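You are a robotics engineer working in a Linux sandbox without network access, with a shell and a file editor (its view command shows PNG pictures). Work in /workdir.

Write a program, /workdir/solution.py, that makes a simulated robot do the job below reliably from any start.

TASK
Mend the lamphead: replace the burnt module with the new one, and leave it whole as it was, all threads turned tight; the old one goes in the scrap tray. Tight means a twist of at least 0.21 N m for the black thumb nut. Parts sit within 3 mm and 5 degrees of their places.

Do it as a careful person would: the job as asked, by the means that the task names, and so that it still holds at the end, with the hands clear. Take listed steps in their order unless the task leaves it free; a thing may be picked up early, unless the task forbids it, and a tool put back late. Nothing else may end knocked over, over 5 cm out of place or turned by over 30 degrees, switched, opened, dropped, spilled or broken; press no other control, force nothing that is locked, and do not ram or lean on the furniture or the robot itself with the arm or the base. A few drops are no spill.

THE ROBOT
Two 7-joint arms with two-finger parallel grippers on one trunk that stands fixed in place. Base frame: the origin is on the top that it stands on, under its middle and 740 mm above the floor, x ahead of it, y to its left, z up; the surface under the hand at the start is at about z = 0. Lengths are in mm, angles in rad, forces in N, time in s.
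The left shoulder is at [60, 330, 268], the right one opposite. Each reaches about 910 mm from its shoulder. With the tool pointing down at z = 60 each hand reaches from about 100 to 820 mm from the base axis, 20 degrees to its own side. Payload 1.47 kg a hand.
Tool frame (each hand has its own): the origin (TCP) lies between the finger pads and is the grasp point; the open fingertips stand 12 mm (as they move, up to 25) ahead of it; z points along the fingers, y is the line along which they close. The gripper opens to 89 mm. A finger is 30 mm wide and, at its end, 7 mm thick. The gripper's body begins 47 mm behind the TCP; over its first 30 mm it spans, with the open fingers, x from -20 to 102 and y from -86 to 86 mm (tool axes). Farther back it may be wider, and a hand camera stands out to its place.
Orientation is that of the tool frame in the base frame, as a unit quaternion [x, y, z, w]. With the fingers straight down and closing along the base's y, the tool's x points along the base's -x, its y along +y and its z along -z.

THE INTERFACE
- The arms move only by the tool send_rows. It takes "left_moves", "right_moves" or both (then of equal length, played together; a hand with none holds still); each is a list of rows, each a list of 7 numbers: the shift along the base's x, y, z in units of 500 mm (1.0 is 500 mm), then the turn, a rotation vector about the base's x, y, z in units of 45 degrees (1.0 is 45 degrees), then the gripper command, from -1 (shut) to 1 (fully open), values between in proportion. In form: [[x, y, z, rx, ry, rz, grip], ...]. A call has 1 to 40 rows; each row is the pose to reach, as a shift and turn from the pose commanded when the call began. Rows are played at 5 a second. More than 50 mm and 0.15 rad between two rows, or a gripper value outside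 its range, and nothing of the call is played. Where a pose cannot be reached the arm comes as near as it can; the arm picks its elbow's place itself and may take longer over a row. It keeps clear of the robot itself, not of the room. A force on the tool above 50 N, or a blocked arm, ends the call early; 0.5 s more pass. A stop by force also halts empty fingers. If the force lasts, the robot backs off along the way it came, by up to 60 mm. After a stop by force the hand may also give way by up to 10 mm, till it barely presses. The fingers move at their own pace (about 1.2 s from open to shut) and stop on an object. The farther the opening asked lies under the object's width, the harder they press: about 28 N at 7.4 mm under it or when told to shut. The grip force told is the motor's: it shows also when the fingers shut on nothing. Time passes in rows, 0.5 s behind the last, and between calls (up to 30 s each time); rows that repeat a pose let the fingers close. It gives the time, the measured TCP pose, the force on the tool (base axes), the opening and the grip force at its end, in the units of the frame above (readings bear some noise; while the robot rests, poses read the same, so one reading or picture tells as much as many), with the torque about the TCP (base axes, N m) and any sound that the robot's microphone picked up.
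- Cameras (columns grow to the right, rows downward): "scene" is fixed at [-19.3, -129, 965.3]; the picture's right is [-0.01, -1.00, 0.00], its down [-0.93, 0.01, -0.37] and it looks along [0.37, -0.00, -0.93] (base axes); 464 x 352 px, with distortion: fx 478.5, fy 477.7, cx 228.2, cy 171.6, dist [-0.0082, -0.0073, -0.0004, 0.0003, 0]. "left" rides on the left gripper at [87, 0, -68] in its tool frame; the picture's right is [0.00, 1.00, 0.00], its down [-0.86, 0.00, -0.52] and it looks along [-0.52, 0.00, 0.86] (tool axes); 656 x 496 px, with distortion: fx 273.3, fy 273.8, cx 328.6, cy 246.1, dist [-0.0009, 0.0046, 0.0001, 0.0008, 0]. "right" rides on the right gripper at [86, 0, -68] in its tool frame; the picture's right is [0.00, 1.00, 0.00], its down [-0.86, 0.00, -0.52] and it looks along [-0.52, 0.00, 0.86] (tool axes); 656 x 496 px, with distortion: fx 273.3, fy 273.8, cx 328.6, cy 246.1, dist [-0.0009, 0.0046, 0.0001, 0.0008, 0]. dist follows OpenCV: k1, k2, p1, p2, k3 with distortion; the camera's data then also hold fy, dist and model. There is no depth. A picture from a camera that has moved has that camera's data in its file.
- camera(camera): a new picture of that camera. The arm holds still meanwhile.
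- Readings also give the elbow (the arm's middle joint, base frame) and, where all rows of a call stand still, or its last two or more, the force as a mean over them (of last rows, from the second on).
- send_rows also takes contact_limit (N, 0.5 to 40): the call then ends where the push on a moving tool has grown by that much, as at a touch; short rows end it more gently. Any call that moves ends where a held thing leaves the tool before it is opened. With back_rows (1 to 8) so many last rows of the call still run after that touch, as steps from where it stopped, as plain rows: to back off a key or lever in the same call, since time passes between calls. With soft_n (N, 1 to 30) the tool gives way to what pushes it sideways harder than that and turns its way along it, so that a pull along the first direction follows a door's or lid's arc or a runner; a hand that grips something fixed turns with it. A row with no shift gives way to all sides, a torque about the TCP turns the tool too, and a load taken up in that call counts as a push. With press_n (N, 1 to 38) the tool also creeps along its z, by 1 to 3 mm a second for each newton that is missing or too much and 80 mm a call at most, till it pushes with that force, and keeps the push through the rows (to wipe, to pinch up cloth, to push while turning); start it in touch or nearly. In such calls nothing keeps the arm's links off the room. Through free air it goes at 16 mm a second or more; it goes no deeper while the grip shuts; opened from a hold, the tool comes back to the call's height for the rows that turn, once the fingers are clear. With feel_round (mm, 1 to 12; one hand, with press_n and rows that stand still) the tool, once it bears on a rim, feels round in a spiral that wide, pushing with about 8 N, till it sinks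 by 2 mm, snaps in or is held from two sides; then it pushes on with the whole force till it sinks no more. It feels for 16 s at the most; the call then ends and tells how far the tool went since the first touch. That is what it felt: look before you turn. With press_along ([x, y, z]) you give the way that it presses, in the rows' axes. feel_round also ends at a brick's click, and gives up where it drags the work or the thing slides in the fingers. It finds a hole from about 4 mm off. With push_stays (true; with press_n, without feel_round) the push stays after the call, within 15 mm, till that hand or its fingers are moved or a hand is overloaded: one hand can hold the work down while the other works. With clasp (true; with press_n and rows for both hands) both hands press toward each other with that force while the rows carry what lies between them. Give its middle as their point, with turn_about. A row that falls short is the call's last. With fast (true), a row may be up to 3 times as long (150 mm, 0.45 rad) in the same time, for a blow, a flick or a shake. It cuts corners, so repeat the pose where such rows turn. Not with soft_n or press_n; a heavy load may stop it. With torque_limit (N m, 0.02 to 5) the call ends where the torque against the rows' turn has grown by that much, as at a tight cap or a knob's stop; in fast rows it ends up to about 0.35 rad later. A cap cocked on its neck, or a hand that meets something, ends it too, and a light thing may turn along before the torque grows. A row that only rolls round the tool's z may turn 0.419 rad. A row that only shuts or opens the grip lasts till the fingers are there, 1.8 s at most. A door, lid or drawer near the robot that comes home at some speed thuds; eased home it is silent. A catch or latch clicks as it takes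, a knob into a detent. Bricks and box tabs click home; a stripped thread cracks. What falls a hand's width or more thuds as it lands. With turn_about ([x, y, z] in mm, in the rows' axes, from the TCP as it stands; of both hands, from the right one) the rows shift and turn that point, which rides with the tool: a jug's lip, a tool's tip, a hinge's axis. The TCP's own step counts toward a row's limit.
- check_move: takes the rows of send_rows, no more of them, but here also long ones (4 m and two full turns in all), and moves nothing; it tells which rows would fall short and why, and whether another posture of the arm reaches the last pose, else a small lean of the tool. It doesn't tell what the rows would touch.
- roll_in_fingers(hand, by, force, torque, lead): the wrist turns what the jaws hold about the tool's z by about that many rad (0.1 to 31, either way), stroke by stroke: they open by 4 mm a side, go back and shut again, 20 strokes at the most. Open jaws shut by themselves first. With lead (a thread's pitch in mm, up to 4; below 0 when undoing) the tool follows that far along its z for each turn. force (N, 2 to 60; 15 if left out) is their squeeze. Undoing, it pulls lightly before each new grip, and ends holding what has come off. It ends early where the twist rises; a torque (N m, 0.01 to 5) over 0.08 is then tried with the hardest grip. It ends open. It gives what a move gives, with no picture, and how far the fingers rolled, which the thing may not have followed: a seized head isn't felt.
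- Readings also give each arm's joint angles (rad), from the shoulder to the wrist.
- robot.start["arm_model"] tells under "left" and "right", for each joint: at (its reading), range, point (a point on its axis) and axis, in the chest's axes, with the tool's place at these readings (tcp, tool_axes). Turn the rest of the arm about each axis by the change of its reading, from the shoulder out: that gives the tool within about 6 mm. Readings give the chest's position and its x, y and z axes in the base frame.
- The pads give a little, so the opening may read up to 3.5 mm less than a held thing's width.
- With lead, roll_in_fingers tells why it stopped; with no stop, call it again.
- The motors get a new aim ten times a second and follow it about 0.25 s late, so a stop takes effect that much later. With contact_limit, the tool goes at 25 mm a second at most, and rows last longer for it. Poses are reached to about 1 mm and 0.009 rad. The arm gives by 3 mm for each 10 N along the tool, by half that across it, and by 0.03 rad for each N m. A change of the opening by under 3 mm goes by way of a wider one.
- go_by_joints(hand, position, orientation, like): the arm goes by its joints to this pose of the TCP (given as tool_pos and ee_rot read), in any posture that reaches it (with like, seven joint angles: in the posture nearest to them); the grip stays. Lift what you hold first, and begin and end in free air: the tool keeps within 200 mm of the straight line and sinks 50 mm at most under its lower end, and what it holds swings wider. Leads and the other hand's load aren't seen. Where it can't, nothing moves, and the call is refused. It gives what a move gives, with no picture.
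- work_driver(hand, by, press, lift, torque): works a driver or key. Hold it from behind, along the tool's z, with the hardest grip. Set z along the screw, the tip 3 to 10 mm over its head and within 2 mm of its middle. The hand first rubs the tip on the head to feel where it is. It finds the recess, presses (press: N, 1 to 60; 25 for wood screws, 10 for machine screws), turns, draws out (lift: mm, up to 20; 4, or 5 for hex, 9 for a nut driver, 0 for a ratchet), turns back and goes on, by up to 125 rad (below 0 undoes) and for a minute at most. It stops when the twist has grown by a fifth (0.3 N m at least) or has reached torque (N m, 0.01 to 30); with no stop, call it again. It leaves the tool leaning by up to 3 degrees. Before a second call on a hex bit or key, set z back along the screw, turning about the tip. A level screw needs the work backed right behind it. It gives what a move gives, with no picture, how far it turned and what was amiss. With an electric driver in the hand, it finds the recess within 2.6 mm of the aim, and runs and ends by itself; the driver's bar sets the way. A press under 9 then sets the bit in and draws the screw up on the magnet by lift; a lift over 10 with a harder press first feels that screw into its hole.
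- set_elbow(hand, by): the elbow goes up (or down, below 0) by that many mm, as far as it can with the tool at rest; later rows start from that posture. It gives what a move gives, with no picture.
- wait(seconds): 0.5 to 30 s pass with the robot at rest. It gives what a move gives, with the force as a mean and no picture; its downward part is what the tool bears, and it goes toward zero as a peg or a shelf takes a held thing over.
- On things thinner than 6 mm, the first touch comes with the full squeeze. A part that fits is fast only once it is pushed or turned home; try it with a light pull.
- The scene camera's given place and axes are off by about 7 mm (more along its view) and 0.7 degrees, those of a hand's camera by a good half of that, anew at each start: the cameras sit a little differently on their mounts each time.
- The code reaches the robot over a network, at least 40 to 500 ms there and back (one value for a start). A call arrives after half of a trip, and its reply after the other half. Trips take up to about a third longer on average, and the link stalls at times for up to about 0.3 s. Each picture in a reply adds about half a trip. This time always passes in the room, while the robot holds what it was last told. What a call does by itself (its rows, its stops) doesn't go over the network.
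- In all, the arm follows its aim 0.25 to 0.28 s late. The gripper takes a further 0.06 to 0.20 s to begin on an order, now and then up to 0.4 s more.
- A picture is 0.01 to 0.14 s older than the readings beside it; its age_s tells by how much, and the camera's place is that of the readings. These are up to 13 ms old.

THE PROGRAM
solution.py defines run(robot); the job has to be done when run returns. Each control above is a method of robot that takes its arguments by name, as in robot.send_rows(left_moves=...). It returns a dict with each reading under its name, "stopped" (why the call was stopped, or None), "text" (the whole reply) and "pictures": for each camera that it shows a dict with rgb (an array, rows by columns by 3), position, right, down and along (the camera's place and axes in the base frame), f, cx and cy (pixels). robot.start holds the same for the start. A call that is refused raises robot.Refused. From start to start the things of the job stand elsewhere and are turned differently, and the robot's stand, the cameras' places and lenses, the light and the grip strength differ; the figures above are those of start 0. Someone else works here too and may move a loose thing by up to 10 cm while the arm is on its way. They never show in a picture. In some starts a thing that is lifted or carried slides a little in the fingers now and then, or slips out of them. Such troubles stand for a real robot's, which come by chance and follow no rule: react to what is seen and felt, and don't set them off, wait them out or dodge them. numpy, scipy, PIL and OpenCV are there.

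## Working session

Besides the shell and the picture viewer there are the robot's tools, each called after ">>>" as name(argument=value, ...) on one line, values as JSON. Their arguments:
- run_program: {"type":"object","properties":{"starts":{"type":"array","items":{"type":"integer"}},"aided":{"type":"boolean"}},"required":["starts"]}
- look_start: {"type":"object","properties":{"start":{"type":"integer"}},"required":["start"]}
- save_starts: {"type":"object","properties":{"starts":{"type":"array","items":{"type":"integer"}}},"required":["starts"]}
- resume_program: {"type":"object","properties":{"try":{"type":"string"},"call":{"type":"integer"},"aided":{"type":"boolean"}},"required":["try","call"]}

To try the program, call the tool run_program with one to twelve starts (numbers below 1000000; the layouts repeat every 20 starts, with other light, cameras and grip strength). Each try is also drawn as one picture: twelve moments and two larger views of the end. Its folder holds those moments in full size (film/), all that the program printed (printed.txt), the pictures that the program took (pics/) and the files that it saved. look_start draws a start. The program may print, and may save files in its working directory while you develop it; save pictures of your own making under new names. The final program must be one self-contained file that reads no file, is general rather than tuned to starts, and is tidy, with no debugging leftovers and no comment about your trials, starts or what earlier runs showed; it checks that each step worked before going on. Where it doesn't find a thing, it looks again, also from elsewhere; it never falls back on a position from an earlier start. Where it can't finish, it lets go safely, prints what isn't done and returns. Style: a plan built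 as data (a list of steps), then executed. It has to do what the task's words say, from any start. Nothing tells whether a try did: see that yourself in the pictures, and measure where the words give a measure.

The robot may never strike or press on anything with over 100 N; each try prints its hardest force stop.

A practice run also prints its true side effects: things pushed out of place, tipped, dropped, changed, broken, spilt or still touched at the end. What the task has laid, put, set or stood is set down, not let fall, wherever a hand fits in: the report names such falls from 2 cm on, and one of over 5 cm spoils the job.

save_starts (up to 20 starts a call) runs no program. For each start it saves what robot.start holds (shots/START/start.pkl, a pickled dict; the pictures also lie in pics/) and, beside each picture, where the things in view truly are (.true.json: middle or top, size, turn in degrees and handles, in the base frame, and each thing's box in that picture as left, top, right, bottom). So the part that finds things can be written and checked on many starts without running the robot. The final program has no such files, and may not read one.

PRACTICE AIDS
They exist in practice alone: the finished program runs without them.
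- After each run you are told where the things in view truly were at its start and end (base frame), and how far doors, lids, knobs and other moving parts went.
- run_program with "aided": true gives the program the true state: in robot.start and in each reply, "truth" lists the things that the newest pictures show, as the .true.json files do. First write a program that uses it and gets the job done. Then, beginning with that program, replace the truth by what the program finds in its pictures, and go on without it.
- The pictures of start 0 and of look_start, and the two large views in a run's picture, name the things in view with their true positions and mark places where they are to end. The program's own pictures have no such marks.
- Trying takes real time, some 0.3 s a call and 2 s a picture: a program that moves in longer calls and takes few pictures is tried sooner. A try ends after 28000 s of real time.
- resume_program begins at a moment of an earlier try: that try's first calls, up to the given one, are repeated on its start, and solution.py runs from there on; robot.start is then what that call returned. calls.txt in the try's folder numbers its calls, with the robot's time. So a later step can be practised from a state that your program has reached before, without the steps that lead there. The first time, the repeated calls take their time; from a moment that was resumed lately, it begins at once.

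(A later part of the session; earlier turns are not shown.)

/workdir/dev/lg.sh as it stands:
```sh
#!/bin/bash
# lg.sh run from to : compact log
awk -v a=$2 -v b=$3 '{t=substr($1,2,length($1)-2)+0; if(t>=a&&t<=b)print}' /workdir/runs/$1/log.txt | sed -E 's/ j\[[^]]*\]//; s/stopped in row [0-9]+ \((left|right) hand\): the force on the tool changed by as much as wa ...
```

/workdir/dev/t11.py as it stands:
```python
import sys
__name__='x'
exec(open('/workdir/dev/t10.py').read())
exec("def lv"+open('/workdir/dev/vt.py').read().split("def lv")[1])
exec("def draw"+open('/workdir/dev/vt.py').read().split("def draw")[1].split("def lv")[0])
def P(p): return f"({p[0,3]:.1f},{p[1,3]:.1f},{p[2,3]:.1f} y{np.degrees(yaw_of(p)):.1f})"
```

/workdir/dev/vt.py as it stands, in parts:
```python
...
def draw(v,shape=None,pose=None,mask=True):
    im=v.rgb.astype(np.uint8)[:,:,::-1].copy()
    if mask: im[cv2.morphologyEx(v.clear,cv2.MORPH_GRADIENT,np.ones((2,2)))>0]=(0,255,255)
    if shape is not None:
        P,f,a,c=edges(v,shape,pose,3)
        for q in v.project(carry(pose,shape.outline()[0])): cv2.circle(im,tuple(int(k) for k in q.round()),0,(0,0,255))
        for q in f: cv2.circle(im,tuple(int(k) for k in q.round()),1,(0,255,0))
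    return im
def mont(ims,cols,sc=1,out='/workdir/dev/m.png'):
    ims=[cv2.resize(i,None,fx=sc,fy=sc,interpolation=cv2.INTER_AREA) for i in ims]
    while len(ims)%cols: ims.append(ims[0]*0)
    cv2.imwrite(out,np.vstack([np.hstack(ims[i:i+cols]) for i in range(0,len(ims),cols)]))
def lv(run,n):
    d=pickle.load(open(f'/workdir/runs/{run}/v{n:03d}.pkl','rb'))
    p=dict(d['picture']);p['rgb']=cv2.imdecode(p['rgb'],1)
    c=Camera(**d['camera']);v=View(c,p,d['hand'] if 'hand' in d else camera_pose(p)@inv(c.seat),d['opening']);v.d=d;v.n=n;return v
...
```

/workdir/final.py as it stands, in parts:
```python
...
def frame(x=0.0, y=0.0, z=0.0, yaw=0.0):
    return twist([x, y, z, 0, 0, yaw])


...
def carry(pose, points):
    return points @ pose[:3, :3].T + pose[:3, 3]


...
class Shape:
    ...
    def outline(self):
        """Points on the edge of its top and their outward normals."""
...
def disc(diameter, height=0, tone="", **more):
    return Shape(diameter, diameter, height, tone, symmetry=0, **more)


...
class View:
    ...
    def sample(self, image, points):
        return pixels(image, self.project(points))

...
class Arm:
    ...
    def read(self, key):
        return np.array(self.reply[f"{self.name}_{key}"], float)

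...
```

>>> run_program(starts=[0,1,3,9], aided=true)

```text
start 0: the program ran to its end; ended at 308 s after 173 calls; force stops 0; side effects: none; picture: runs/019_start0/film.png
truly, at the start (base frame, mm): module middle [300.0, -156.0, 51.0], turned -90.0 degrees; module middle [300.0, -200.0, 51.0], turned -90.0 degrees; module middle [430.0, -311.0, 6.0], turned -161.0 degrees; reflector block middle [300.0, -200.0, 64.0], turned -90.0 degrees; lens plate middle [300.0, -200.0, 77.0], turned -90.0 degrees; lamp hood middle [300.0, -200.0, 84.0], turned -90.0 degrees; black thumb nut middle [300.0, -120.0, 99.0], turned -90.0 degrees; black thumb nut middle [300.0, -280.0, 99.0], turned -90.0 degrees; burnt module middle [300.0, -244.0, 51.0], turned -90.0 degrees; scrap top [420.0, 70.0, 4.0], turned -90.0 degrees; scrap tray middle [420.0, 70.0, 15.0], turned -90.0 degrees; lamphead leaflet middle [616.0, -259.0, 133.0], turned -93.0 degrees
truly, at the end (base frame, mm): module middle [300.0, -156.0, 51.0], turned -90.0 degrees; module middle [300.0, -200.0, 51.0], turned -90.0 degrees; module middle [490.0, -244.0, 6.0], turned -169.0 degrees; reflector block middle [300.0, -200.0, 64.0], turned -90.0 degrees; lens plate middle [300.0, -200.0, 77.0], turned -90.0 degrees; lamp hood middle [300.0, -200.0, 84.0], turned -90.0 degrees; black thumb nut middle [300.0, -120.0, 99.0], turned -90.0 degrees; black thumb nut middle [300.0, -280.0, 99.0], turned -90.0 degrees; burnt module middle [300.0, -244.0, 51.0], turned -90.0 degrees; scrap top [420.0, 70.0, 4.0], turned -90.0 degrees; strap clamp middle [379.0, 745.0, 5.0], turned 0.0 degrees; brass thumb nut middle [280.0, 790.0, 9.0], turned -90.0 degrees; strap clamp middle [379.0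, 800.0, 5.0], turned 0.0 degrees
[199] topple: the new module does not keep its place
[250] topple: the fingers met something beside the new module
Not done: topple; right

start 1: the program ran to its end; ended at 390 s after 222 calls; force stops 0; side effects: none; picture: runs/019_start1/film.png
truly, at the start (base frame, mm): module middle [200.0, -6.0, 51.0], turned -90.0 degrees; module middle [200.0, -50.0, 51.0], turned -90.0 degrees; module middle [162.0, -257.0, 6.0], turned 21.0 degrees; reflector block middle [200.0, -50.0, 64.0], turned -90.0 degrees; lens plate middle [200.0, -50.0, 77.0], turned -90.0 degrees; lamp hood middle [200.0, -50.0, 84.0], turned -90.0 degrees; black thumb nut middle [200.0, 30.0, 99.0], turned -90.0 degrees; black thumb nut middle [200.0, -130.0, 99.0], turned -90.0 degrees; burnt module middle [200.0, -94.0, 51.0], turned -90.0 degrees; scrap top [320.0, 220.0, 4.0], turned -90.0 degrees; lamphead leaflet middle [404.0, -137.0, 133.0], turned -86.0 degrees; scrap tray middle [320.0, 220.0, 15.0], turned -90.0 degrees
truly, at the end (base frame, mm): module middle [200.0, -6.0, 51.0], turned -90.0 degrees; module middle [200.0, -50.0, 51.0], turned -90.0 degrees; module middle [440.0, -600.0, 6.0], turned 120.0 degrees; reflector block middle [200.0, -50.0, 64.0], turned -90.0 degrees; lens plate middle [200.0, -50.0, 77.0], turned -90.0 degrees; lamp hood middle [200.0, -50.0, 84.0], turned -90.0 degrees; black thumb nut middle [200.0, 30.0, 99.0], turned -90.0 degrees; black thumb nut middle [200.0, -130.0, 99.0], turned -90.0 degrees; burnt module middle [200.0, -94.0, 51.0], turned -90.0 degrees; scrap top [320.0, 220.0, 4.0], turned -90.0 degrees
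after first odd (421.0,-599.9,0.0 y-150.0 l0.0,0.0)
after second copper (421.2,-599.8,0.0 y119.4 l0.0,0.0)
held white (-0.2,0.0,-27.8 y0.0 l-0.4,0.0)
Done: the lamphead is mended, both nuts are tight and the burnt module is in the scrap tray.

start 3: the program ran to its end; ended at 363 s after 204 calls; force stops 0; side effects: none; picture: runs/019_start3/film.png
truly, at the start (base frame, mm): module middle [300.0, 94.0, 51.0], turned -90.0 degrees; module middle [300.0, 50.0, 51.0], turned -90.0 degrees; module middle [240.0, -145.0, 6.0], turned 31.0 degrees; reflector block middle [300.0, 50.0, 64.0], turned -90.0 degrees; lens plate middle [300.0, 50.0, 77.0], turned -90.0 degrees; lamp hood middle [300.0, 50.0, 84.0], turned -90.0 degrees; black thumb nut middle [300.0, 130.0, 99.0], turned -90.0 degrees; black thumb nut middle [300.0, -30.0, 99.0], turned -90.0 degrees; burnt module middle [300.0, 6.0, 51.0], turned -90.0 degrees; scrap top [403.0, 12.0, 4.0], turned 96.0 degrees; lamphead leaflet middle [579.0, 64.0, 133.0], turned -90.0 degrees; scrap tray middle [403.0, 12.0, 15.0], turned 96.0 degrees
truly, at the end (base frame, mm): module middle [300.0, 50.0, 51.0], turned -90.0 degrees; module middle [301.0, -141.0, 6.0], turned 30.0 degrees; reflector block middle [300.0, 50.0, 64.0], turned -90.0 degrees; lens plate middle [300.0, 50.0, 77.0], turned -90.0 degrees; lamp hood middle [300.0, 50.0, 84.0], turned -90.0 degrees; black thumb nut middle [300.0, 130.0, 99.0], turned -90.0 degrees; burnt module middle [300.0, 6.0, 51.0], turned -90.0 degrees; scrap top [403.0, 12.0, 4.0], turned 96.0 degrees; scrap tray middle [403.0, 12.0, 15.0], turned 96.0 degrees; lamphead leaflet middle [579.0, 64.0, 133.0], turned -90.0 degrees
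after first odd (239.4,-140.0,0.0 y120.4 l0.0,0.0)
after second copper (240.5,-140.5,0.0 y-60.0 l0.0,0.0)
held white (0.9,-0.0,-28.0 y180.0 l0.4,-0.2)
Done: the lamphead is mended, both nuts are tight and the burnt module is in the scrap tray.

start 9: the program ran to its end; ended at 1143 s after 508 calls; force stops 0; side effects: none; picture: runs/019_start9/film.png
truly, at the start (base frame, mm): module middle [300.0, -156.0, 51.0], turned -90.0 degrees; module middle [300.0, -200.0, 51.0], turned -90.0 degrees; module middle [149.0, -214.0, 6.0], turned -124.0 degrees; reflector block middle [300.0, -200.0, 64.0], turned -90.0 degrees; lens plate middle [300.0, -200.0, 77.0], turned -90.0 degrees; lamp hood middle [300.0, -200.0, 84.0], turned -90.0 degrees; black thumb nut middle [300.0, -120.0, 99.0], turned -90.0 degrees; black thumb nut middle [300.0, -280.0, 99.0], turned -90.0 degrees; burnt module middle [300.0, -244.0, 51.0], turned -90.0 degrees; scrap top [420.0, 70.0, 4.0], turned -90.0 degrees; lamphead leaflet middle [556.0, -304.0, 133.0], turned -86.0 degrees; scrap tray middle [420.0, 70.0, 15.0], turned -90.0 degrees
truly, at the end (base frame, mm): module middle [300.0, -156.0, 51.0], turned -90.0 degrees; module middle [300.0, -200.0, 51.0], turned -90.0 degrees; module middle [301.0, 60.0, 16.0], turned -91.0 degrees; reflector block middle [300.0, -200.0, 64.0], turned -90.0 degrees; lens plate middle [300.0, -200.0, 77.0], turned -90.0 degrees; lamp hood middle [300.0, -200.0, 84.0], turned -90.0 degrees; black thumb nut middle [300.0, -120.0, 99.0], turned -90.0 degrees; black thumb nut middle [300.0, -280.0, 99.0], turned -90.0 degrees; scrap top [420.0, 70.0, 4.0], turned -90.0 degrees; strap clamp middle [379.0, 745.0,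 5.0], turned 0.0 degrees; brass thumb nut middle [280.0, 790.0, 9.0], turned -90.0 degrees; strap clamp middle [379.0, 800.0, 5.0], turned 0.0 degrees
after first odd (300.9,-1.0,0.0 y-30.4 l0.0,0.0)
after second copper (299.9,61.7,0.0 y-119.9 l0.0,0.0)
[678] right: the new module does not keep its place
Not done: right
```

```bash
cd /workdir; dev/lg.sh 019_start0 95 320 190 | grep -v "^\[[0-9]*\] \(search\|refine\)" | cut -c1-175 | head -75
```

```text
[96] move (299,-261,200.0 y-90.0) -> None  @(298.7,-261,200.6 y-89.7 l-0.1,-0.2) op88.6 F[-0.9, 1.5, 0.8]
[96] look 11 (298.7,-261,200.6 y-89.7 l-0.1,-0.2)
[100] move (299,-141,200.0 y-135.0) -> None  @(299.5,-141.3,199.0 y-135.0 l-0.1,0.0) op88.6 F[-0.6, 0, -1]
[100] look 12 (299.5,-141.3,199.0 y-135.0 l-0.1,0.0)
[103] move (299,-141,200.0 y-180.0) -> None  @(299.2,-140.2,200.4 y179.9 l-0,0.1) op88.6 F[-0.3, 0.8, 0.6]
[103] look 13 (299.2,-140.2,200.4 y179.9 l-0,0.1)
[106] move (299,-261,200.0 y135.0) -> None  @(298.8,-261.4,200.6 y135.1 l0.1,0.0) op88.6 F[-0.2, 0, -0.6]
[107] raise_elbow -> None  @(298.9,-261.1,200.4 y135.1 l0.1,0.0) op88.6 F[-0.2, 0.3, 0.4]
[107] look 14 (298.9,-261.1,200.4 y135.1 l0.1,0.0)
[111] move (299,-261,200.0 y90.0) -> None  @(297.9,-261.6,200.1 y90.1 l-0.2,-0.1) op88.6 F[0.3, -0.2, -0.1]
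[111] look 15 (297.9,-261.6,200.1 y90.1 l-0.2,-0.1)
[113] move (300.1,-200.1,112.0 y90.1) -> None  @(301.2,-199.9,113.3 y90.2 l0.1,0.1) op88.6 F[-0.1, 0.3, -0.1]
[113] look 16 (301.2,-199.9,113.3 y90.2 l0.1,0.1)
[119] move (300.1,-200.1,150.0 y-179.9) -> None  @(299.5,-200.7,148.2 y179.9 l-0.1,-0.2) op88.6 F[-0.7, 0.1, -0.3]
[119] look 17 (299.5,-200.7,148.2 y179.9 l-0.1,-0.2)
[125] move (300.1,-200.1,112.0 y-89.9) -> None  @(299.8,-199.5,112.9 y-89.8 l0.2,0.1) op88.6 F[0.1, -1.2, 0.1]
[125] look 18 (299.8,-199.5,112.9 y-89.8 l0.2,0.1)
[131] move (300.1,-200.1,150.0 y0.1) -> None  @(300,-200.1,149.6 y-0.2 l0.1,0.1) op88.6 F[-0.2, 0.5, -0.4]
[131] look 19 (300,-200.1,149.6 y-0.2 l0.1,0.1)
[131] camera [-1.5604  1.8391  1.7255 -0.0054  0.0034 -0.0047] (300,-200.1,0.0 y-89.9)
[131] ===== choose a place for the nuts
[131] ===== topple
[143] move (405.4,-311.3,170.0 y177.0) -> None  @(405.6,-311.8,170.5 y177.3 l-0.3,0.1) op88.6 F[0.9, -0.3, -1]
[143] look 20 (405.6,-311.8,170.5 y177.3 l-0.3,0.1) module[430, -311, 6]y-161.0t0
[148] move (429.2,-286.3,150.0 y91.2) -> None  @(429.5,-285.4,149.7 y91.5 l-0.2,-0.2) op88.6 F[0, 0.5, -0.2]
[148] look 21 (429.5,-285.4,149.7 y91.5 l-0.2,-0.2) module[430, -311, 6]y-161.0t0
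[159] move (434.2,-335.9,150.0 y-79.7) -> None  @(434,-336.8,150.1 y-80.0 l0.3,-0.0) op88.6 F[0.5, 0.9, -0.5]
[159] look 22 (434,-336.8,150.1 y-80.0 l0.3,-0.0) module[430, -311, 6]y-161.0t0
[166] move (404.8,-310,150.0 y177.2) -> None  @(405.4,-309.1,149.2 y177.5 l-0,0.1) op88.6 F[-0.3, 0.4, -0.6]
[166] look 23 (405.4,-309.1,149.2 y177.5 l-0,0.1) module[430, -311, 6]y-161.0t0
[166] measure . new module [view21 view22 view23] (429.7,-311.3,0.0 y-74.1) -> True (430,-310.8,0.0 y-70.4)white
[169] move (430,-310.8,68.5 y-160.4) -> None  @(427.1,-311.9,68.4 y-160.3 l-0.1,-0.3) op54.1 F[-0.4, -0.4, -0.7]
[169] look 24 (427.1,-311.9,68.4 y-160.3 l-0.1,-0.3) module[490, -244, 6]y-169.0t0
[176] move (419.9,-288,170.0 y113.9) -> None  @(422.2,-288.3,170.6 y113.8 l-0.3,0.4) op88.8 F[0.8, 0.6, 0.8]
[176] look 25 (422.2,-288.3,170.6 y113.8 l-0.3,0.4) module[490, -244, 6]y-169.0t0
[186] move (500.5,-265.9,150.0 y-63.7) -> None  @(501.1,-265.3,150.0 y-63.9 l0.2,-0.0) op88.8 F[0.1, -0.5, -0.8]
[186] look 26 (501.1,-265.3,150.0 y-63.9 l0.2,-0.0) module[490, -244, 6]y-169.0t0 lamphead leaflet[616, -259, 133]y-93.0t0
[193] move (464.5,-245.9,150.0 y-174.3) -> None  @(463.7,-245.1,149.8 y-174.5 l0,0.2) op88.8 F[0.5, -0.1, 0.4]
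[193] look 27 (463.7,-245.1,149.8 y-174.5 l0,0.2) module[490, -244, 6]y-169.0t0
[199] move (485.5,-218.8,150.0 y99.1) -> None  @(485.8,-220.3,149.2 y99.5 l0.2,-0.3) op88.8 F[-0.4, -0.4, 0.1]
[199] look 28 (485.8,-220.3,149.2 y99.5 l0.2,-0.3) module[490, -244, 6]y-169.0t0
[199] measure . new module [view26 view27 view28] (489.4,-243.4,0.0 y-88.9) -> True (490,-244.2,0.0 y-78.7)white
[199] !!!!! topple the new module does not keep its place
[199] ===== free the hands
[202] move (485.8,-220.3,174.2 y99.5 l0.2,-0.3) -> None  @(485.4,-219.2,175.0 y99.5 l0.1,-0.3) op88.8 F[-0.1, 0, -0.1]
[202] ===== topple
[213] move (498,-267.9,170.0 y-71.3) -> None  @(498.9,-267.4,170.0 y-71.6 l-0.1,-0.2) op88.8 F[-0.8, -0.1, -0.7]
[213] look 29 (498.9,-267.4,170.0 y-71.6 l-0.1,-0.2) module[490, -244, 6]y-169.0t0 lamphead leaflet[616, -259, 133]y-93.0t0
[220] move (464.5,-247.3,150.0 y-174.5) -> None  @(464.4,-248.1,150.1 y-174.4 l0.1,0.3) op88.8 F[0.2, 0.2, -0.6]
[220] look 30 (464.4,-248.1,150.1 y-174.4 l0.1,0.3) module[490, -244, 6]y-169.0t0
[225] move (485.3,-220.2,150.0 y99.4) -> None  @(484.6,-219.4,150.4 y99.6) op88.8 F[0.3, -0.1, -0.1]
[225] look 31 (484.6,-219.4,150.4 y99.6) module[490, -244, 6]y-169.0t0
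[236] move (497.3,-268.6,150.0 y-71.4) -> None  @(497.9,-268.7,149.4 y-71.8 l0.2,-0.0) op88.8 F[-0.1, -0.6, -0.5]
[236] look 32 (497.9,-268.7,149.4 y-71.8 l0.2,-0.0) module[490, -244, 6]y-169.0t0 lamphead leaflet[616, -259, 133]y-93.0t0
[236] measure . new module [view30 view31 view32] (489.4,-244.9,0.0 y-84.0) -> True (489.9,-244.2,0.0 y-78.8)white
[245] move (485.7,-223,92.8 y101.2 l0,60.0) -> None  @(485.2,-223.5,92.6 y101.6 l0.1,60.1) op54.0 F[0.2, 0.3, 0.8]
[246] raise_elbow -> None  @(485.1,-223.5,92.6 y101.6 l0.1,60.1) op54.0 F[1.4, -0.2, 0.9]
[248] move (485.7,-223,48.4 y101.2 l-0,60.0) -> None  @(485.9,-222.8,49.5 y101.3 l0.2,60.1) op54.0 F[0.7, 0.5, -0.7]
[250] move (485.7,-223,26.4 y101.2 l-0,60.0) -> TOUCH  @(485.5,-222.6,26.6 y101.0 l-0.1,59.6) op54.0 F[-0.6, 0.6, 1.1]
[250] !!!!! topple the fingers met something beside the new module
[250] ===== free the hands
[252] move (485.5,-222.6,51.6 y101.0 l-0.1,59.6) -> None  @(484.5,-222.9,51.5 y101.1 l0,59.6) op54.0 F[-0.1, 0.3, 0.6]
[252] ===== topple
[263] move (497.9,-267.9,170.0 y-71.3) -> None  @(498.6,-267.7,170.1 y-71.4 l-0.2,-0.1) op88.5 F[-0.2, 0.1, 0.5]
[263] look 33 (498.6,-267.7,170.1 y-71.4 l-0.2,-0.1) module[490, -244, 6]y-169.0t0 lamphead leaflet[617, -259, 133]y-93.0t0
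[270] move (464.4,-245.3,150.0 y-174.3) -> None  @(464.3,-246.1,149.7 y-174.5 l0.1,-0.0) op88.5 F[-0.3, 0.5, -0.2]
[270] look 34 (464.3,-246.1,149.7 y-174.5 l0.1,-0.0) module[490, -244, 6]y-169.0t0
[270]   no way (485.2,-218.2,150.0 y99.3) 15 right hand would fall short: row 6, 7, 8, 9, 10, 11, 12, 13, 14, 15 (row 6: joint 6, 7 at its end (1 is at the shoulder); short by
[270]   no way (485.2,-218.2,150.0 y99.3) 15 right hand would fall short: row 5, 6, 7, 8, 9, 10, 11, 12, 13, 14, 15 (row 5: joint 6, 7 at its end (1 is at the shoulder); short
[270]   no way (485.2,-218.2,150.0 y99.3) 17 right hand would fall short: row 6, 7, 8, 9, 10, 11, 12, 13, 14, 15, 16, 17 (row 6: joint 6, 7 at its end (1 is at the shoulder); 
[273] move (468.8,-228.6,150.0 y145.1) -> None  @(469.3,-227.7,151.0 y145.4 l0.1,0.0) op88.5 F[-0.4, -0.3, -0.1]
[274] raise_elbow -> None  @(469.3,-227.7,151.0 y145.4 l0.1,0.0) op88.5 F[0, 0.3, -0.7]
[274] look 35 (469.3,-227.7,151.0 y145.4 l0.1,0.0) module[490, -244, 6]y-169.0t0
[284] move (508.6,-258.7,150.0 y-39.5) -> None  @(507.8,-258.5,149.6 y-39.6 l-0,0.1) op88.5 F[0.2, 0.7, 0]
[284] look 36 (507.8,-258.5,149.6 y-39.6 l-0,0.1) module[490, -244, 6]y-169.0t0 lamphead leaflet[617, -259, 133]y-93.0t0
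```

```bash
cd /workdir; dev/lg.sh 019_start9 250 460 190 | grep -v "^\[[0-9]*\] \(search\|refine\)" | cut -c1-175 | head -60
```

```text
[254] move (322.1,-12.4,170.0 y-28.7) -> None  @(322.1,-11.3,170.7 y-28.4 l-0.1,-0.1) op88.9 F[0.2, -0.2, -0.1]
[254] look 25 (322.1,-11.3,170.7 y-28.4 l-0.1,-0.1) module[301, -1, 16]y-120.0t90 scrap tray[420, 70, 15]y-90.0t0
[261] move (286.7,-21.5,150.0 y-132.4) -> None  @(286.4,-21.5,149.4 y-132.6 l0.1,-0.0) op88.9 F[-0.4, 0, 0.2]
[261] look 26 (286.4,-21.5,149.4 y-132.6 l0.1,-0.0) module[301, -1, 16]y-120.0t90
[269] move (284.1,12.7,150.0 y141.0) -> None  @(284.5,13.2,150.1 y141.2 l0.1,0.0) op88.9 F[0, 0.8, -1]
[269] look 27 (284.5,13.2,150.1 y141.2 l0.1,0.0) module[301, -1, 16]y-120.0t90
[282] move (325.4,-15.2,150.0 y-29.3) -> None  @(325.2,-15.3,150.7 y-29.5 l0.2,0.3) op88.9 F[0.4, -0.5, 0.5]
[282] look 28 (325.2,-15.3,150.7 y-29.5 l0.2,0.3) module[301, -1, 16]y-120.0t90 scrap tray[420, 70, 15]y-90.0t0
[282] measure . new module [view26 view27 view28] (303.6,-3,0.0 y-175.8) -> True (301.1,-1,0.0 y-30.4)odd
[292] move (284.4,-19.6,170.0 y-132.0) -> None  @(284.2,-20.4,169.1 y-131.7 l-0.5,-0.2) op88.9 F[0.2, -0.1, -0.8]
[292] look 29 (284.2,-20.4,169.1 y-131.7 l-0.5,-0.2) module[301, -1, 16]y-120.0t90
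[300] move (276.7,11.6,150.0 y142.4) -> None  @(276.1,11.5,150.3 y142.6 l0.4,-0.2) op88.9 F[0.5, 0.1, 0.5]
[300] look 30 (276.1,11.5,150.3 y142.6 l0.4,-0.2) module[301, -1, 16]y-120.0t90
[313] move (318.4,-15.6,150.0 y-28.5) -> None  @(318.6,-16,149.8 y-28.8 l-0.2,0.2) op88.9 F[0.5, -0.1, 0.6]
[313] look 31 (318.6,-16,149.8 y-28.8 l-0.2,0.2) module[301, -1, 16]y-120.0t90
[319] move (279.8,-22.3,150.0 y-131.7) -> None  @(280.1,-20.8,150.4 y-131.6 l0,0.1) op88.9 F[-0.4, 0.1, 0.8]
[319] look 32 (280.1,-20.8,150.4 y-131.6 l0,0.1) module[301, -1, 16]y-120.0t90
[319] measure . new module [view30 view31 view32] (296.5,-3.6,0.0 y-75.4) -> True (300.9,-1,0.0 y-30.4)odd
[329] move (280.5,11,70.5 y149.6 l-0,60.0) -> None  @(281.2,11.6,70.7 y149.7 l0.1,59.8) op53.5 F[0.1, -0.4, -0.3]
[331] move (280.5,11,50.5 y149.6 l0,60.0) -> None  @(279.8,10.9,51.4 y149.5 l-0.1,60.3) op53.5 F[0.1, 0.7, 0.6]
[333] move (280.5,11,28.5 y149.6 l-0,60.0) -> None  @(279.9,10.2,26.8 y149.7 l-0.1,59.8) op53.5 F[-0.2, -0.6, -0.3]
[335] set_fingers 0 -> None  @(279.8,10,27.0 y149.7 l-0.1,59.8) op32.1 F[0.4, 0.4, 0.3]
[337] move (279.8,10,39.0 y149.7 l-0.1,59.8) -> None  @(281.2,9.5,39.1 y149.7 l0.1,59.8) op32.1 F[0.2, 0.6, -0.4]
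[346] move (306.3,70.8,65.7 y-120.0 l0,-30.0) -> None  @(306.4,71,65.6 y-120.2 l0.1,-30.1) op32.1 F[-0.2, -0.8, -1.2]
[349] move (306.3,70.8,19.0 y-120.0 l0,-30.0) -> TOUCH  @(305.1,71,30.0 y-119.8 l0,-29.8) op32.1 F[-0.3, -0.1, -0.3]
[351] set_fingers 46 -> None  @(305.1,71,30.0 y-119.8 l0,-29.8) op46.0 F[1, -0.3, -0.3]
[353] move (305.1,71,82.0 y-119.8 l0,-29.8) -> None  @(305.6,69.8,81.9 y-119.8 l-0.1,-29.7) op46.0 F[0.2, 0.2, 0.3]
[353] look 33 (305.6,69.8,81.9 y-119.8 l-0.1,-29.7) module[300, 62, 6]y-30.0t180 scrap tray[420, 70, 15]y-90.0t0
[361] move (276.4,71.1,170.0 y154.4) -> None  @(275.9,73.6,170.3 y154.6 l-0.2,-0.5) op88.6 F[-0.5, 0.4, 0.1]
[361] look 34 (275.9,73.6,170.3 y154.6 l-0.2,-0.5) module[300, 62, 6]y-30.0t180
[375] move (323.2,51.4,150.0 y-24.1) -> None  @(323.2,50.8,149.8 y-24.6 l0.2,0.2) op88.5 F[0.2, -0.5, 0.2]
[375] look 35 (323.2,50.8,149.8 y-24.6 l0.2,0.2) module[300, 62, 6]y-30.0t180 scrap tray[420, 70, 15]y-90.0t0
[383] move (285.2,41.7,150.0 y-127.3) -> None  @(285.8,41.8,150.1 y-127.2 l0.1,0.2) op88.7 F[-0.2, -0.4, -0.4]
[383] look 36 (285.8,41.8,150.1 y-127.2 l0.1,0.2) module[300, 62, 6]y-30.0t180
[391] move (279.5,75.4,150.0 y146.6) -> None  @(279.3,74.7,150.4 y146.6 l-0.1,-0.0) op88.7 F[0.1, -0.5, -0.4]
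[391] look 37 (279.3,74.7,150.4 y146.6 l-0.1,-0.0) module[300, 62, 6]y-30.0t180
[391] measure . new module [view35 view36 view37] (300.3,61.6,0.0 y-125.0) -> True (299.9,61.7,0.0 y-119.9)copper
[391] ===== right
[397] move (281.2,72.5,68.4 y150.1 l-0,60.0) -> None  @(281,73.4,68.0 y150.2 l-0.2,59.9) op54.0 F[-1.3, 0.6, 0]
[398] move (281.2,72.5,48.4 y150.1 l-0,60.0) -> None  @(281.6,71.7,48.1 y150.0 l0,59.9) op54.0 F[0.2, 0.4, -0.6]
[401] move (281.2,72.5,26.4 y150.1 l-0,60.0) -> None  @(280.8,72.6,27.0 y150.0 l0,59.9) op54.0 F[0.9, -0.8, -0.9]
[403] set_fingers 0 -> None  @(280.8,72.3,26.8 y150.4 l0.5,60.1) op31.9 F[-0.2, -0.9, 0.8]
[405] move (280.8,72.3,38.8 y150.4 l0.5,60.1) -> None  @(281,72.9,39.0 y150.4 l0.4,60.1) op31.9 F[0, 0, -0.4]
[414] move (300,80.4,73.7 y-90.0 l0,-30.0) -> None  @(299.1,79.8,73.1 y-90.2 l0,-30.0) op31.9 F[-0.2, 0.4, -0.7]
[418] move (300,80.4,19.0 y-90.0 l0,-30.0) -> TOUCH  @(301.4,80.3,38.2 y-90.3 l0.1,-30.0) op31.9 F[0.2, 0.4, 0.4]
[420] set_fingers 46 -> None  @(301.3,80.3,38.2 y-90.3 l0.1,-30.0) op46.1 F[-0.2, -0.5, -0.1]
[421] move (301.3,80.3,90.2 y-90.3 l0.1,-30.0) -> None  @(300.7,79.4,89.8 y-90.2 l0,-30.0) op46.1 F[-0.2, 0.4, -1.1]
[421] look 38 (300.7,79.4,89.8 y-90.2 l0,-30.0) module[301, 60, 16]y-91.0t90 scrap tray[420, 70, 15]y-90.0t0
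[430] move (276.4,58.8,170.0 y-177.4) -> None  @(275.7,60.2,170.4 y-177.5 l-0.2,0.0) op88.8 F[0.1, 0.5, -0.3]
[430] look 39 (275.7,60.2,170.4 y-177.5 l-0.2,0.0) module[301, 60, 16]y-91.0t90
[439] move (321.7,60.4,150.0 y-2.1) -> None  @(323,60,150.2 y-1.9 l0.3,0.1) op88.8 F[0.4, 0.3, 0]
[439] look 40 (323,60,150.2 y-1.9 l0.3,0.1) module[301, 60, 16]y-91.0t90 scrap tray[420, 70, 15]y-90.0t0
[447] move (281.7,41.3,150.0 y-126.9) -> None  @(280.5,41.6,149.6 y-126.8 l0.3,-0.0) op88.8 F[-0.3, 0.5, -0.2]
[447] look 41 (280.5,41.6,149.6 y-126.8 l0.3,-0.0) module[301, 60, 16]y-91.0t90
[455] move (275.8,75,150.0 y146.8) -> None  @(276.5,74.8,149.7 y146.6 l-0.1,-0.1) op88.8 F[-0.2, -0.7, -0.3]
[455] look 42 (276.5,74.8,149.7 y146.6 l-0.1,-0.1) module[301, 60, 16]y-91.0t90
[455] measure . new module [view40 view41 view42] (296.7,61.3,0.0 y-135.3) -> True (301.1,59.4,0.0 y-90.5)odd
```

```bash
cd /workdir; grep -h "find_leaflet" runs/019_start0/log.txt runs/018_start*/log.txt | cut -c1-100; dev/lg.sh 019_start0 296 320 260 | grep -v "^\[[0-9]*\] \(search\|refine\)" | tail -12;  dev/lg.sh 019_start9 420 425 200; dev/lg.sh 019_start9 456 500 200 | head -12; cat > /tmp/a.py <<'E'
exec(open('/workdir/dev/t11.py').read())
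V=[lv('019_start0',n) for n in (26,32)]+[lv('019_start9',38)]+[lv('018_start1',n) for n in (1,3,6)]
mont([draw(v) for v in V],3,0.7)
E
python3 /tmp/a.py
```

```text
[63] find_leaflet . . -> [(627.9,-278.4,0.0 y-92.0 l0.0,0.0) 0.95] 
[71] find_leaflet . . -> [(407.9,-136.6,0.0 y-88.0 l0.0,0.0) 0.94] 
[77] find_leaflet . . -> [(562.5,-24.8,0.0 y-84.0 l0.0,0.0) 0.95] 
[75] find_leaflet . . -> [(527.9,-213.4,0.0 y-92.0 l0.0,0.0) 0.96] 
[70] find_leaflet . . -> [(636.5,-188.0,0.0 y-80.0 l0.0,0.0) 0.94] 
[67] find_leaflet . . -> [(547.9,-206.6,0.0 y-88.0 l0.0,0.0) 0.96] 
[70] find_leaflet . . -> [(627.0,-153.6,0.0 y-98.0 l0.0,0.0) 0.96] 
[74] find_leaflet . . -> [(587.9,-21.6,0.0 y-88.0 l0.0,0.0) 0.96] 
[72] find_leaflet . . -> [(627.0,-368.6,0.0 y-98.0 l0.0,0.0) 0.96] 
[73] find_leaflet . . -> [(522.9,-43.4,0.0 y-92.0 l0.0,0.0) 0.88] 
[78] find_leaflet . . -> [(584.2,-277.0,0.0 y-106.0 l0.0,0.0) 0.92] 
[296] raise_elbow -> None  @(486.6,-222.7,93.1 y101.7 l0.1,59.9) op53.9 F[-0.2, -1.4, -0.4]
[297] move (485.6,-222.7,48.4 y101.3 l-0,60.0) -> None  @(485.1,-224,46.9 y101.2 l0.1,59.9) op53.9 F[-1, -0.2, 0.3]
[298] move (485.5,-222.9,48.1 y101.3 l0,60.0) -> None  @(484.5,-222.5,48.6 y101.2 l0.1,59.9) op53.9 F[0.5, 0.4, 0.1]
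[299] move (485.4,-222.6,48.4 y101.3 l0,60.0) -> None  @(485.4,-222.5,48.4 y101.0 l-0.5,60.1) op53.9 F[-0.3, 0.9, -0.1]
[301] move (485.6,-222.7,26.4 y101.3 l-0,60.0) -> TOUCH  @(486.2,-222,27.8 y101.2 l0,59.9) op53.9 F[0.4, -0.2, 0.3]
[301] !!!!! topple the fingers met something beside the new module
[301] ===== free the hands
[303] move (486.2,-222,52.8 y101.2 l0,59.9) -> None  @(486.2,-222.4,53.3 y101.2 l0.1,60.0) op53.9 F[-0.6, -0.4, -0.5]
[303] ===== let go
[308] move (330,-600,380.0 y90.0) -> None  @(329.8,-599.1,378.9 y89.8 l-0.3,-0.0) op53.9 F[0, 0.2, -0.5]
[420] set_fingers 46 -> None  @(301.3,80.3,38.2 y-90.3 l0.1,-30.0) op46.1 F[-0.2, -0.5, -0.1]
[421] move (301.3,80.3,90.2 y-90.3 l0.1,-30.0) -> None  @(300.7,79.4,89.8 y-90.2 l0,-30.0) op46.1 F[-0.2, 0.4, -1.1]
[421] look 38 (300.7,79.4,89.8 y-90.2 l0,-30.0) module[301, 60, 16]y-91.0t90 scrap tray[420, 70, 15]y-90.0t0
[421] search [view38] odd (301.3,59.9,0.0 y-90.3) 60 . -> [(364.3,126.9,0.0 y179.7) 0.75] 
[421] refine [view38] odd (364.3,126.9,0.0 y179.7) . 10 False -> [(364.3,126.9,0.0 y179.7) 0.00] 
[466] move (301.1,59.4,76.0 y-90.5) -> None  @(300.8,59.7,76.9 y-90.5 l-0.3,-0.0) op54.0 F[-0.3, 0.7, -0.4]
[466] look 43 (300.8,59.7,76.9 y-90.5 l-0.3,-0.0) module[301, 60, 16]y-91.0t90 scrap tray[420, 70, 15]y-90.0t0
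[466] search [view43] odd (301.1,59.4,0.0 y-90.5) 110 . -> [(302,50.3,0.0 y-85.9) 0.77] 
[466] refine [view43] odd (302,50.3,0.0 y-85.9) . 10 False -> [(301.3,50.3,-0.0 y-91.4) 0.14] 
[474] move (276.1,57.9,170.0 y-176.5) -> None  @(275.6,56.7,168.6 y-176.2 l0.1,0.3) op88.7 F[-0.3, 0.3, 0.8]
[474] look 44 (275.6,56.7,168.6 y-176.2 l0.1,0.3) module[301, 60, 16]y-91.0t90
[474] search [view44] copper (301.1,59.4,0.0 y-90.5) 130 . -> [(296.5,60.8,0.0 y-135.5) 0.42] 
[484] move (321.5,60.5,150.0 y-0.6) -> None  @(322.2,60.9,151.6 y-1.0) op88.7 F[0.2, -0.3, 0.6]
[484] look 45 (322.2,60.9,151.6 y-1.0) module[301, 60, 16]y-91.0t90 scrap tray[420, 70, 15]y-90.0t0
[492] move (281.5,40.8,150.0 y-126.9) -> None  @(281.6,41.4,149.2 y-126.8 l-0,-0.3) op88.7 F[0.1, -1.2, -0.6]
[492] look 46 (281.6,41.4,149.2 y-126.8 l-0,-0.3) module[301, 60, 16]y-91.0t90
[500] move (275.5,74.4,150.0 y146.9) -> None  @(275.2,73.7,150.3 y147.0 l-0,0.1) op88.7 F[-0.1, -0.4, 0.4]
```

View /workdir/dev/m.png

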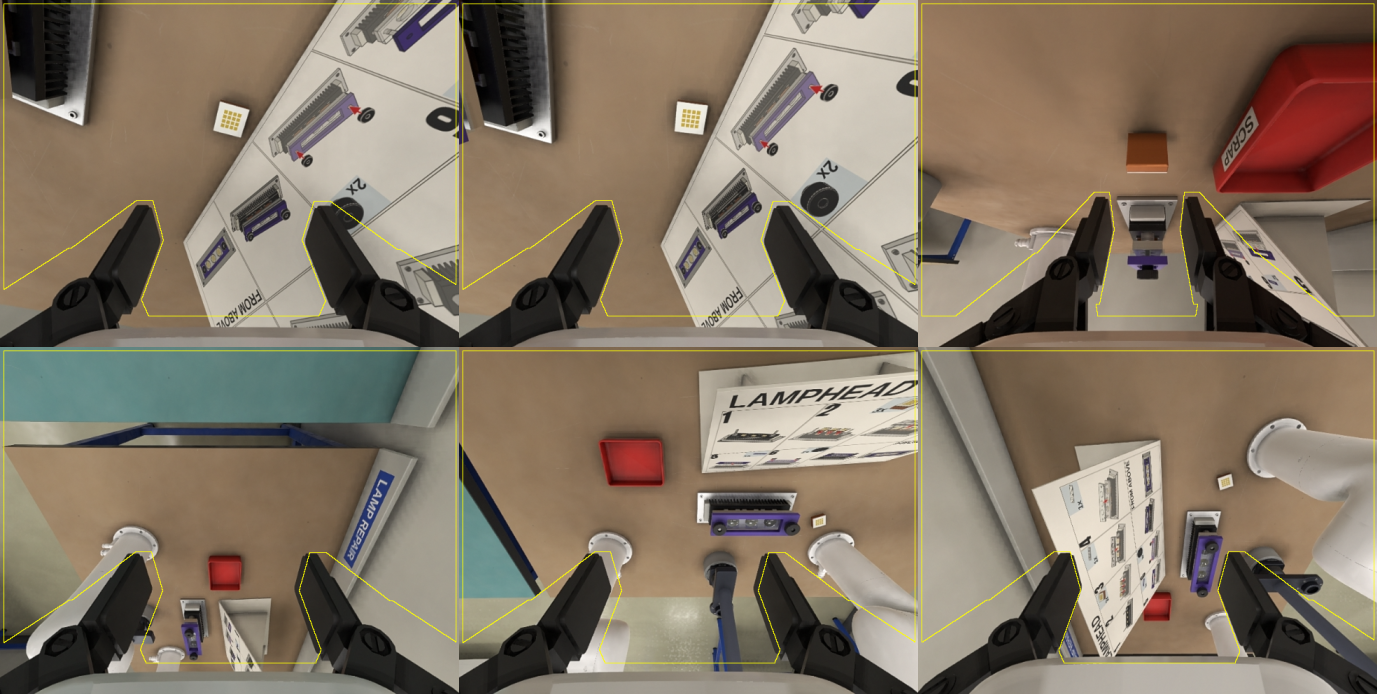

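```bash
cd /workdir; cat > /tmp/a.py <<'E'
exec(open('/workdir/dev/t11.py').read())
import re
ims=[]
for run in ['018_start%d'%s for s in (1,4,10,11,13,14,15,16,17,18)]:
    n=int(re.findall(r'lies_in_tray . burnt module view(\d+)',open(f'/workdir/runs/{run}/log.txt').read())[0])
    v=lv(run,n); T={x['name']:x for x in v.d['truth']}
    c=np.array(T['burnt module']['centre'])+(0,0,6); tr=np.array(T['scrap tray']['centre'])*(1,1,0)+(0,0,4)
    tint=v.hues[1]-v.camera.table[1]; cool=v.camera.table[0]-v.hues[0]
    ring=carry(frame(*tr),disc(70).outline()[0]); ok=v.sample(v.clear,ring)>0.99
    top=carry(frame(*c),disc(20).outline()[0])
    print(run,'tray tint',np.percentile(v.sample(tint,ring)[ok],[0,50,100]).round(2),'cool',np.median(v.sample(cool,ring)[ok]).round(2),'top',np.percentile(v.sample(tint,top),[0,50,100]).round(2))
for n in (34,35): 
    v=lv('017_start4',n);tint=v.hues[1]-v.camera.table[1]; print('copper',v.sample(tint,np.array([[165,-205,32],[169,-206,16]])))
E
python3 /tmp/a.py
```

```text
018_start1 tray tint [0.99 1.07 1.12] cool -0.74 top [0.04 0.08 0.11]
018_start4 tray tint [0.92 1.   1.14] cool -0.66 top [0.07 0.09 0.11]
018_start10 tray tint [0.85 0.98 1.13] cool -0.64 top [0.05 0.09 0.12]
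018_start11 tray tint [0.92 0.99 1.22] cool -0.62 top [0.05 0.09 0.12]
018_start13 tray tint [0.96 1.02 1.17] cool -0.67 top [0.06 0.09 0.12]
018_start14 tray tint [0.91 1.04 1.17] cool -0.67 top [0.04 0.08 0.1 ]
018_start15 tray tint [0.95 1.03 1.15] cool -0.7 top [0.04 0.08 0.13]
018_start16 tray tint [0.88 1.01 1.22] cool -0.66 top [0.07 0.09 0.12]
018_start17 tray tint [0.92 1.03 1.13] cool -0.68 top [0.06 0.09 0.13]
018_start18 tray tint [0.97 1.01 1.1 ] cool -0.7 top [0.05 0.08 0.12]
copper [-0.00401844 -0.01782125]
copper [-0.0013132   0.10287007]
```

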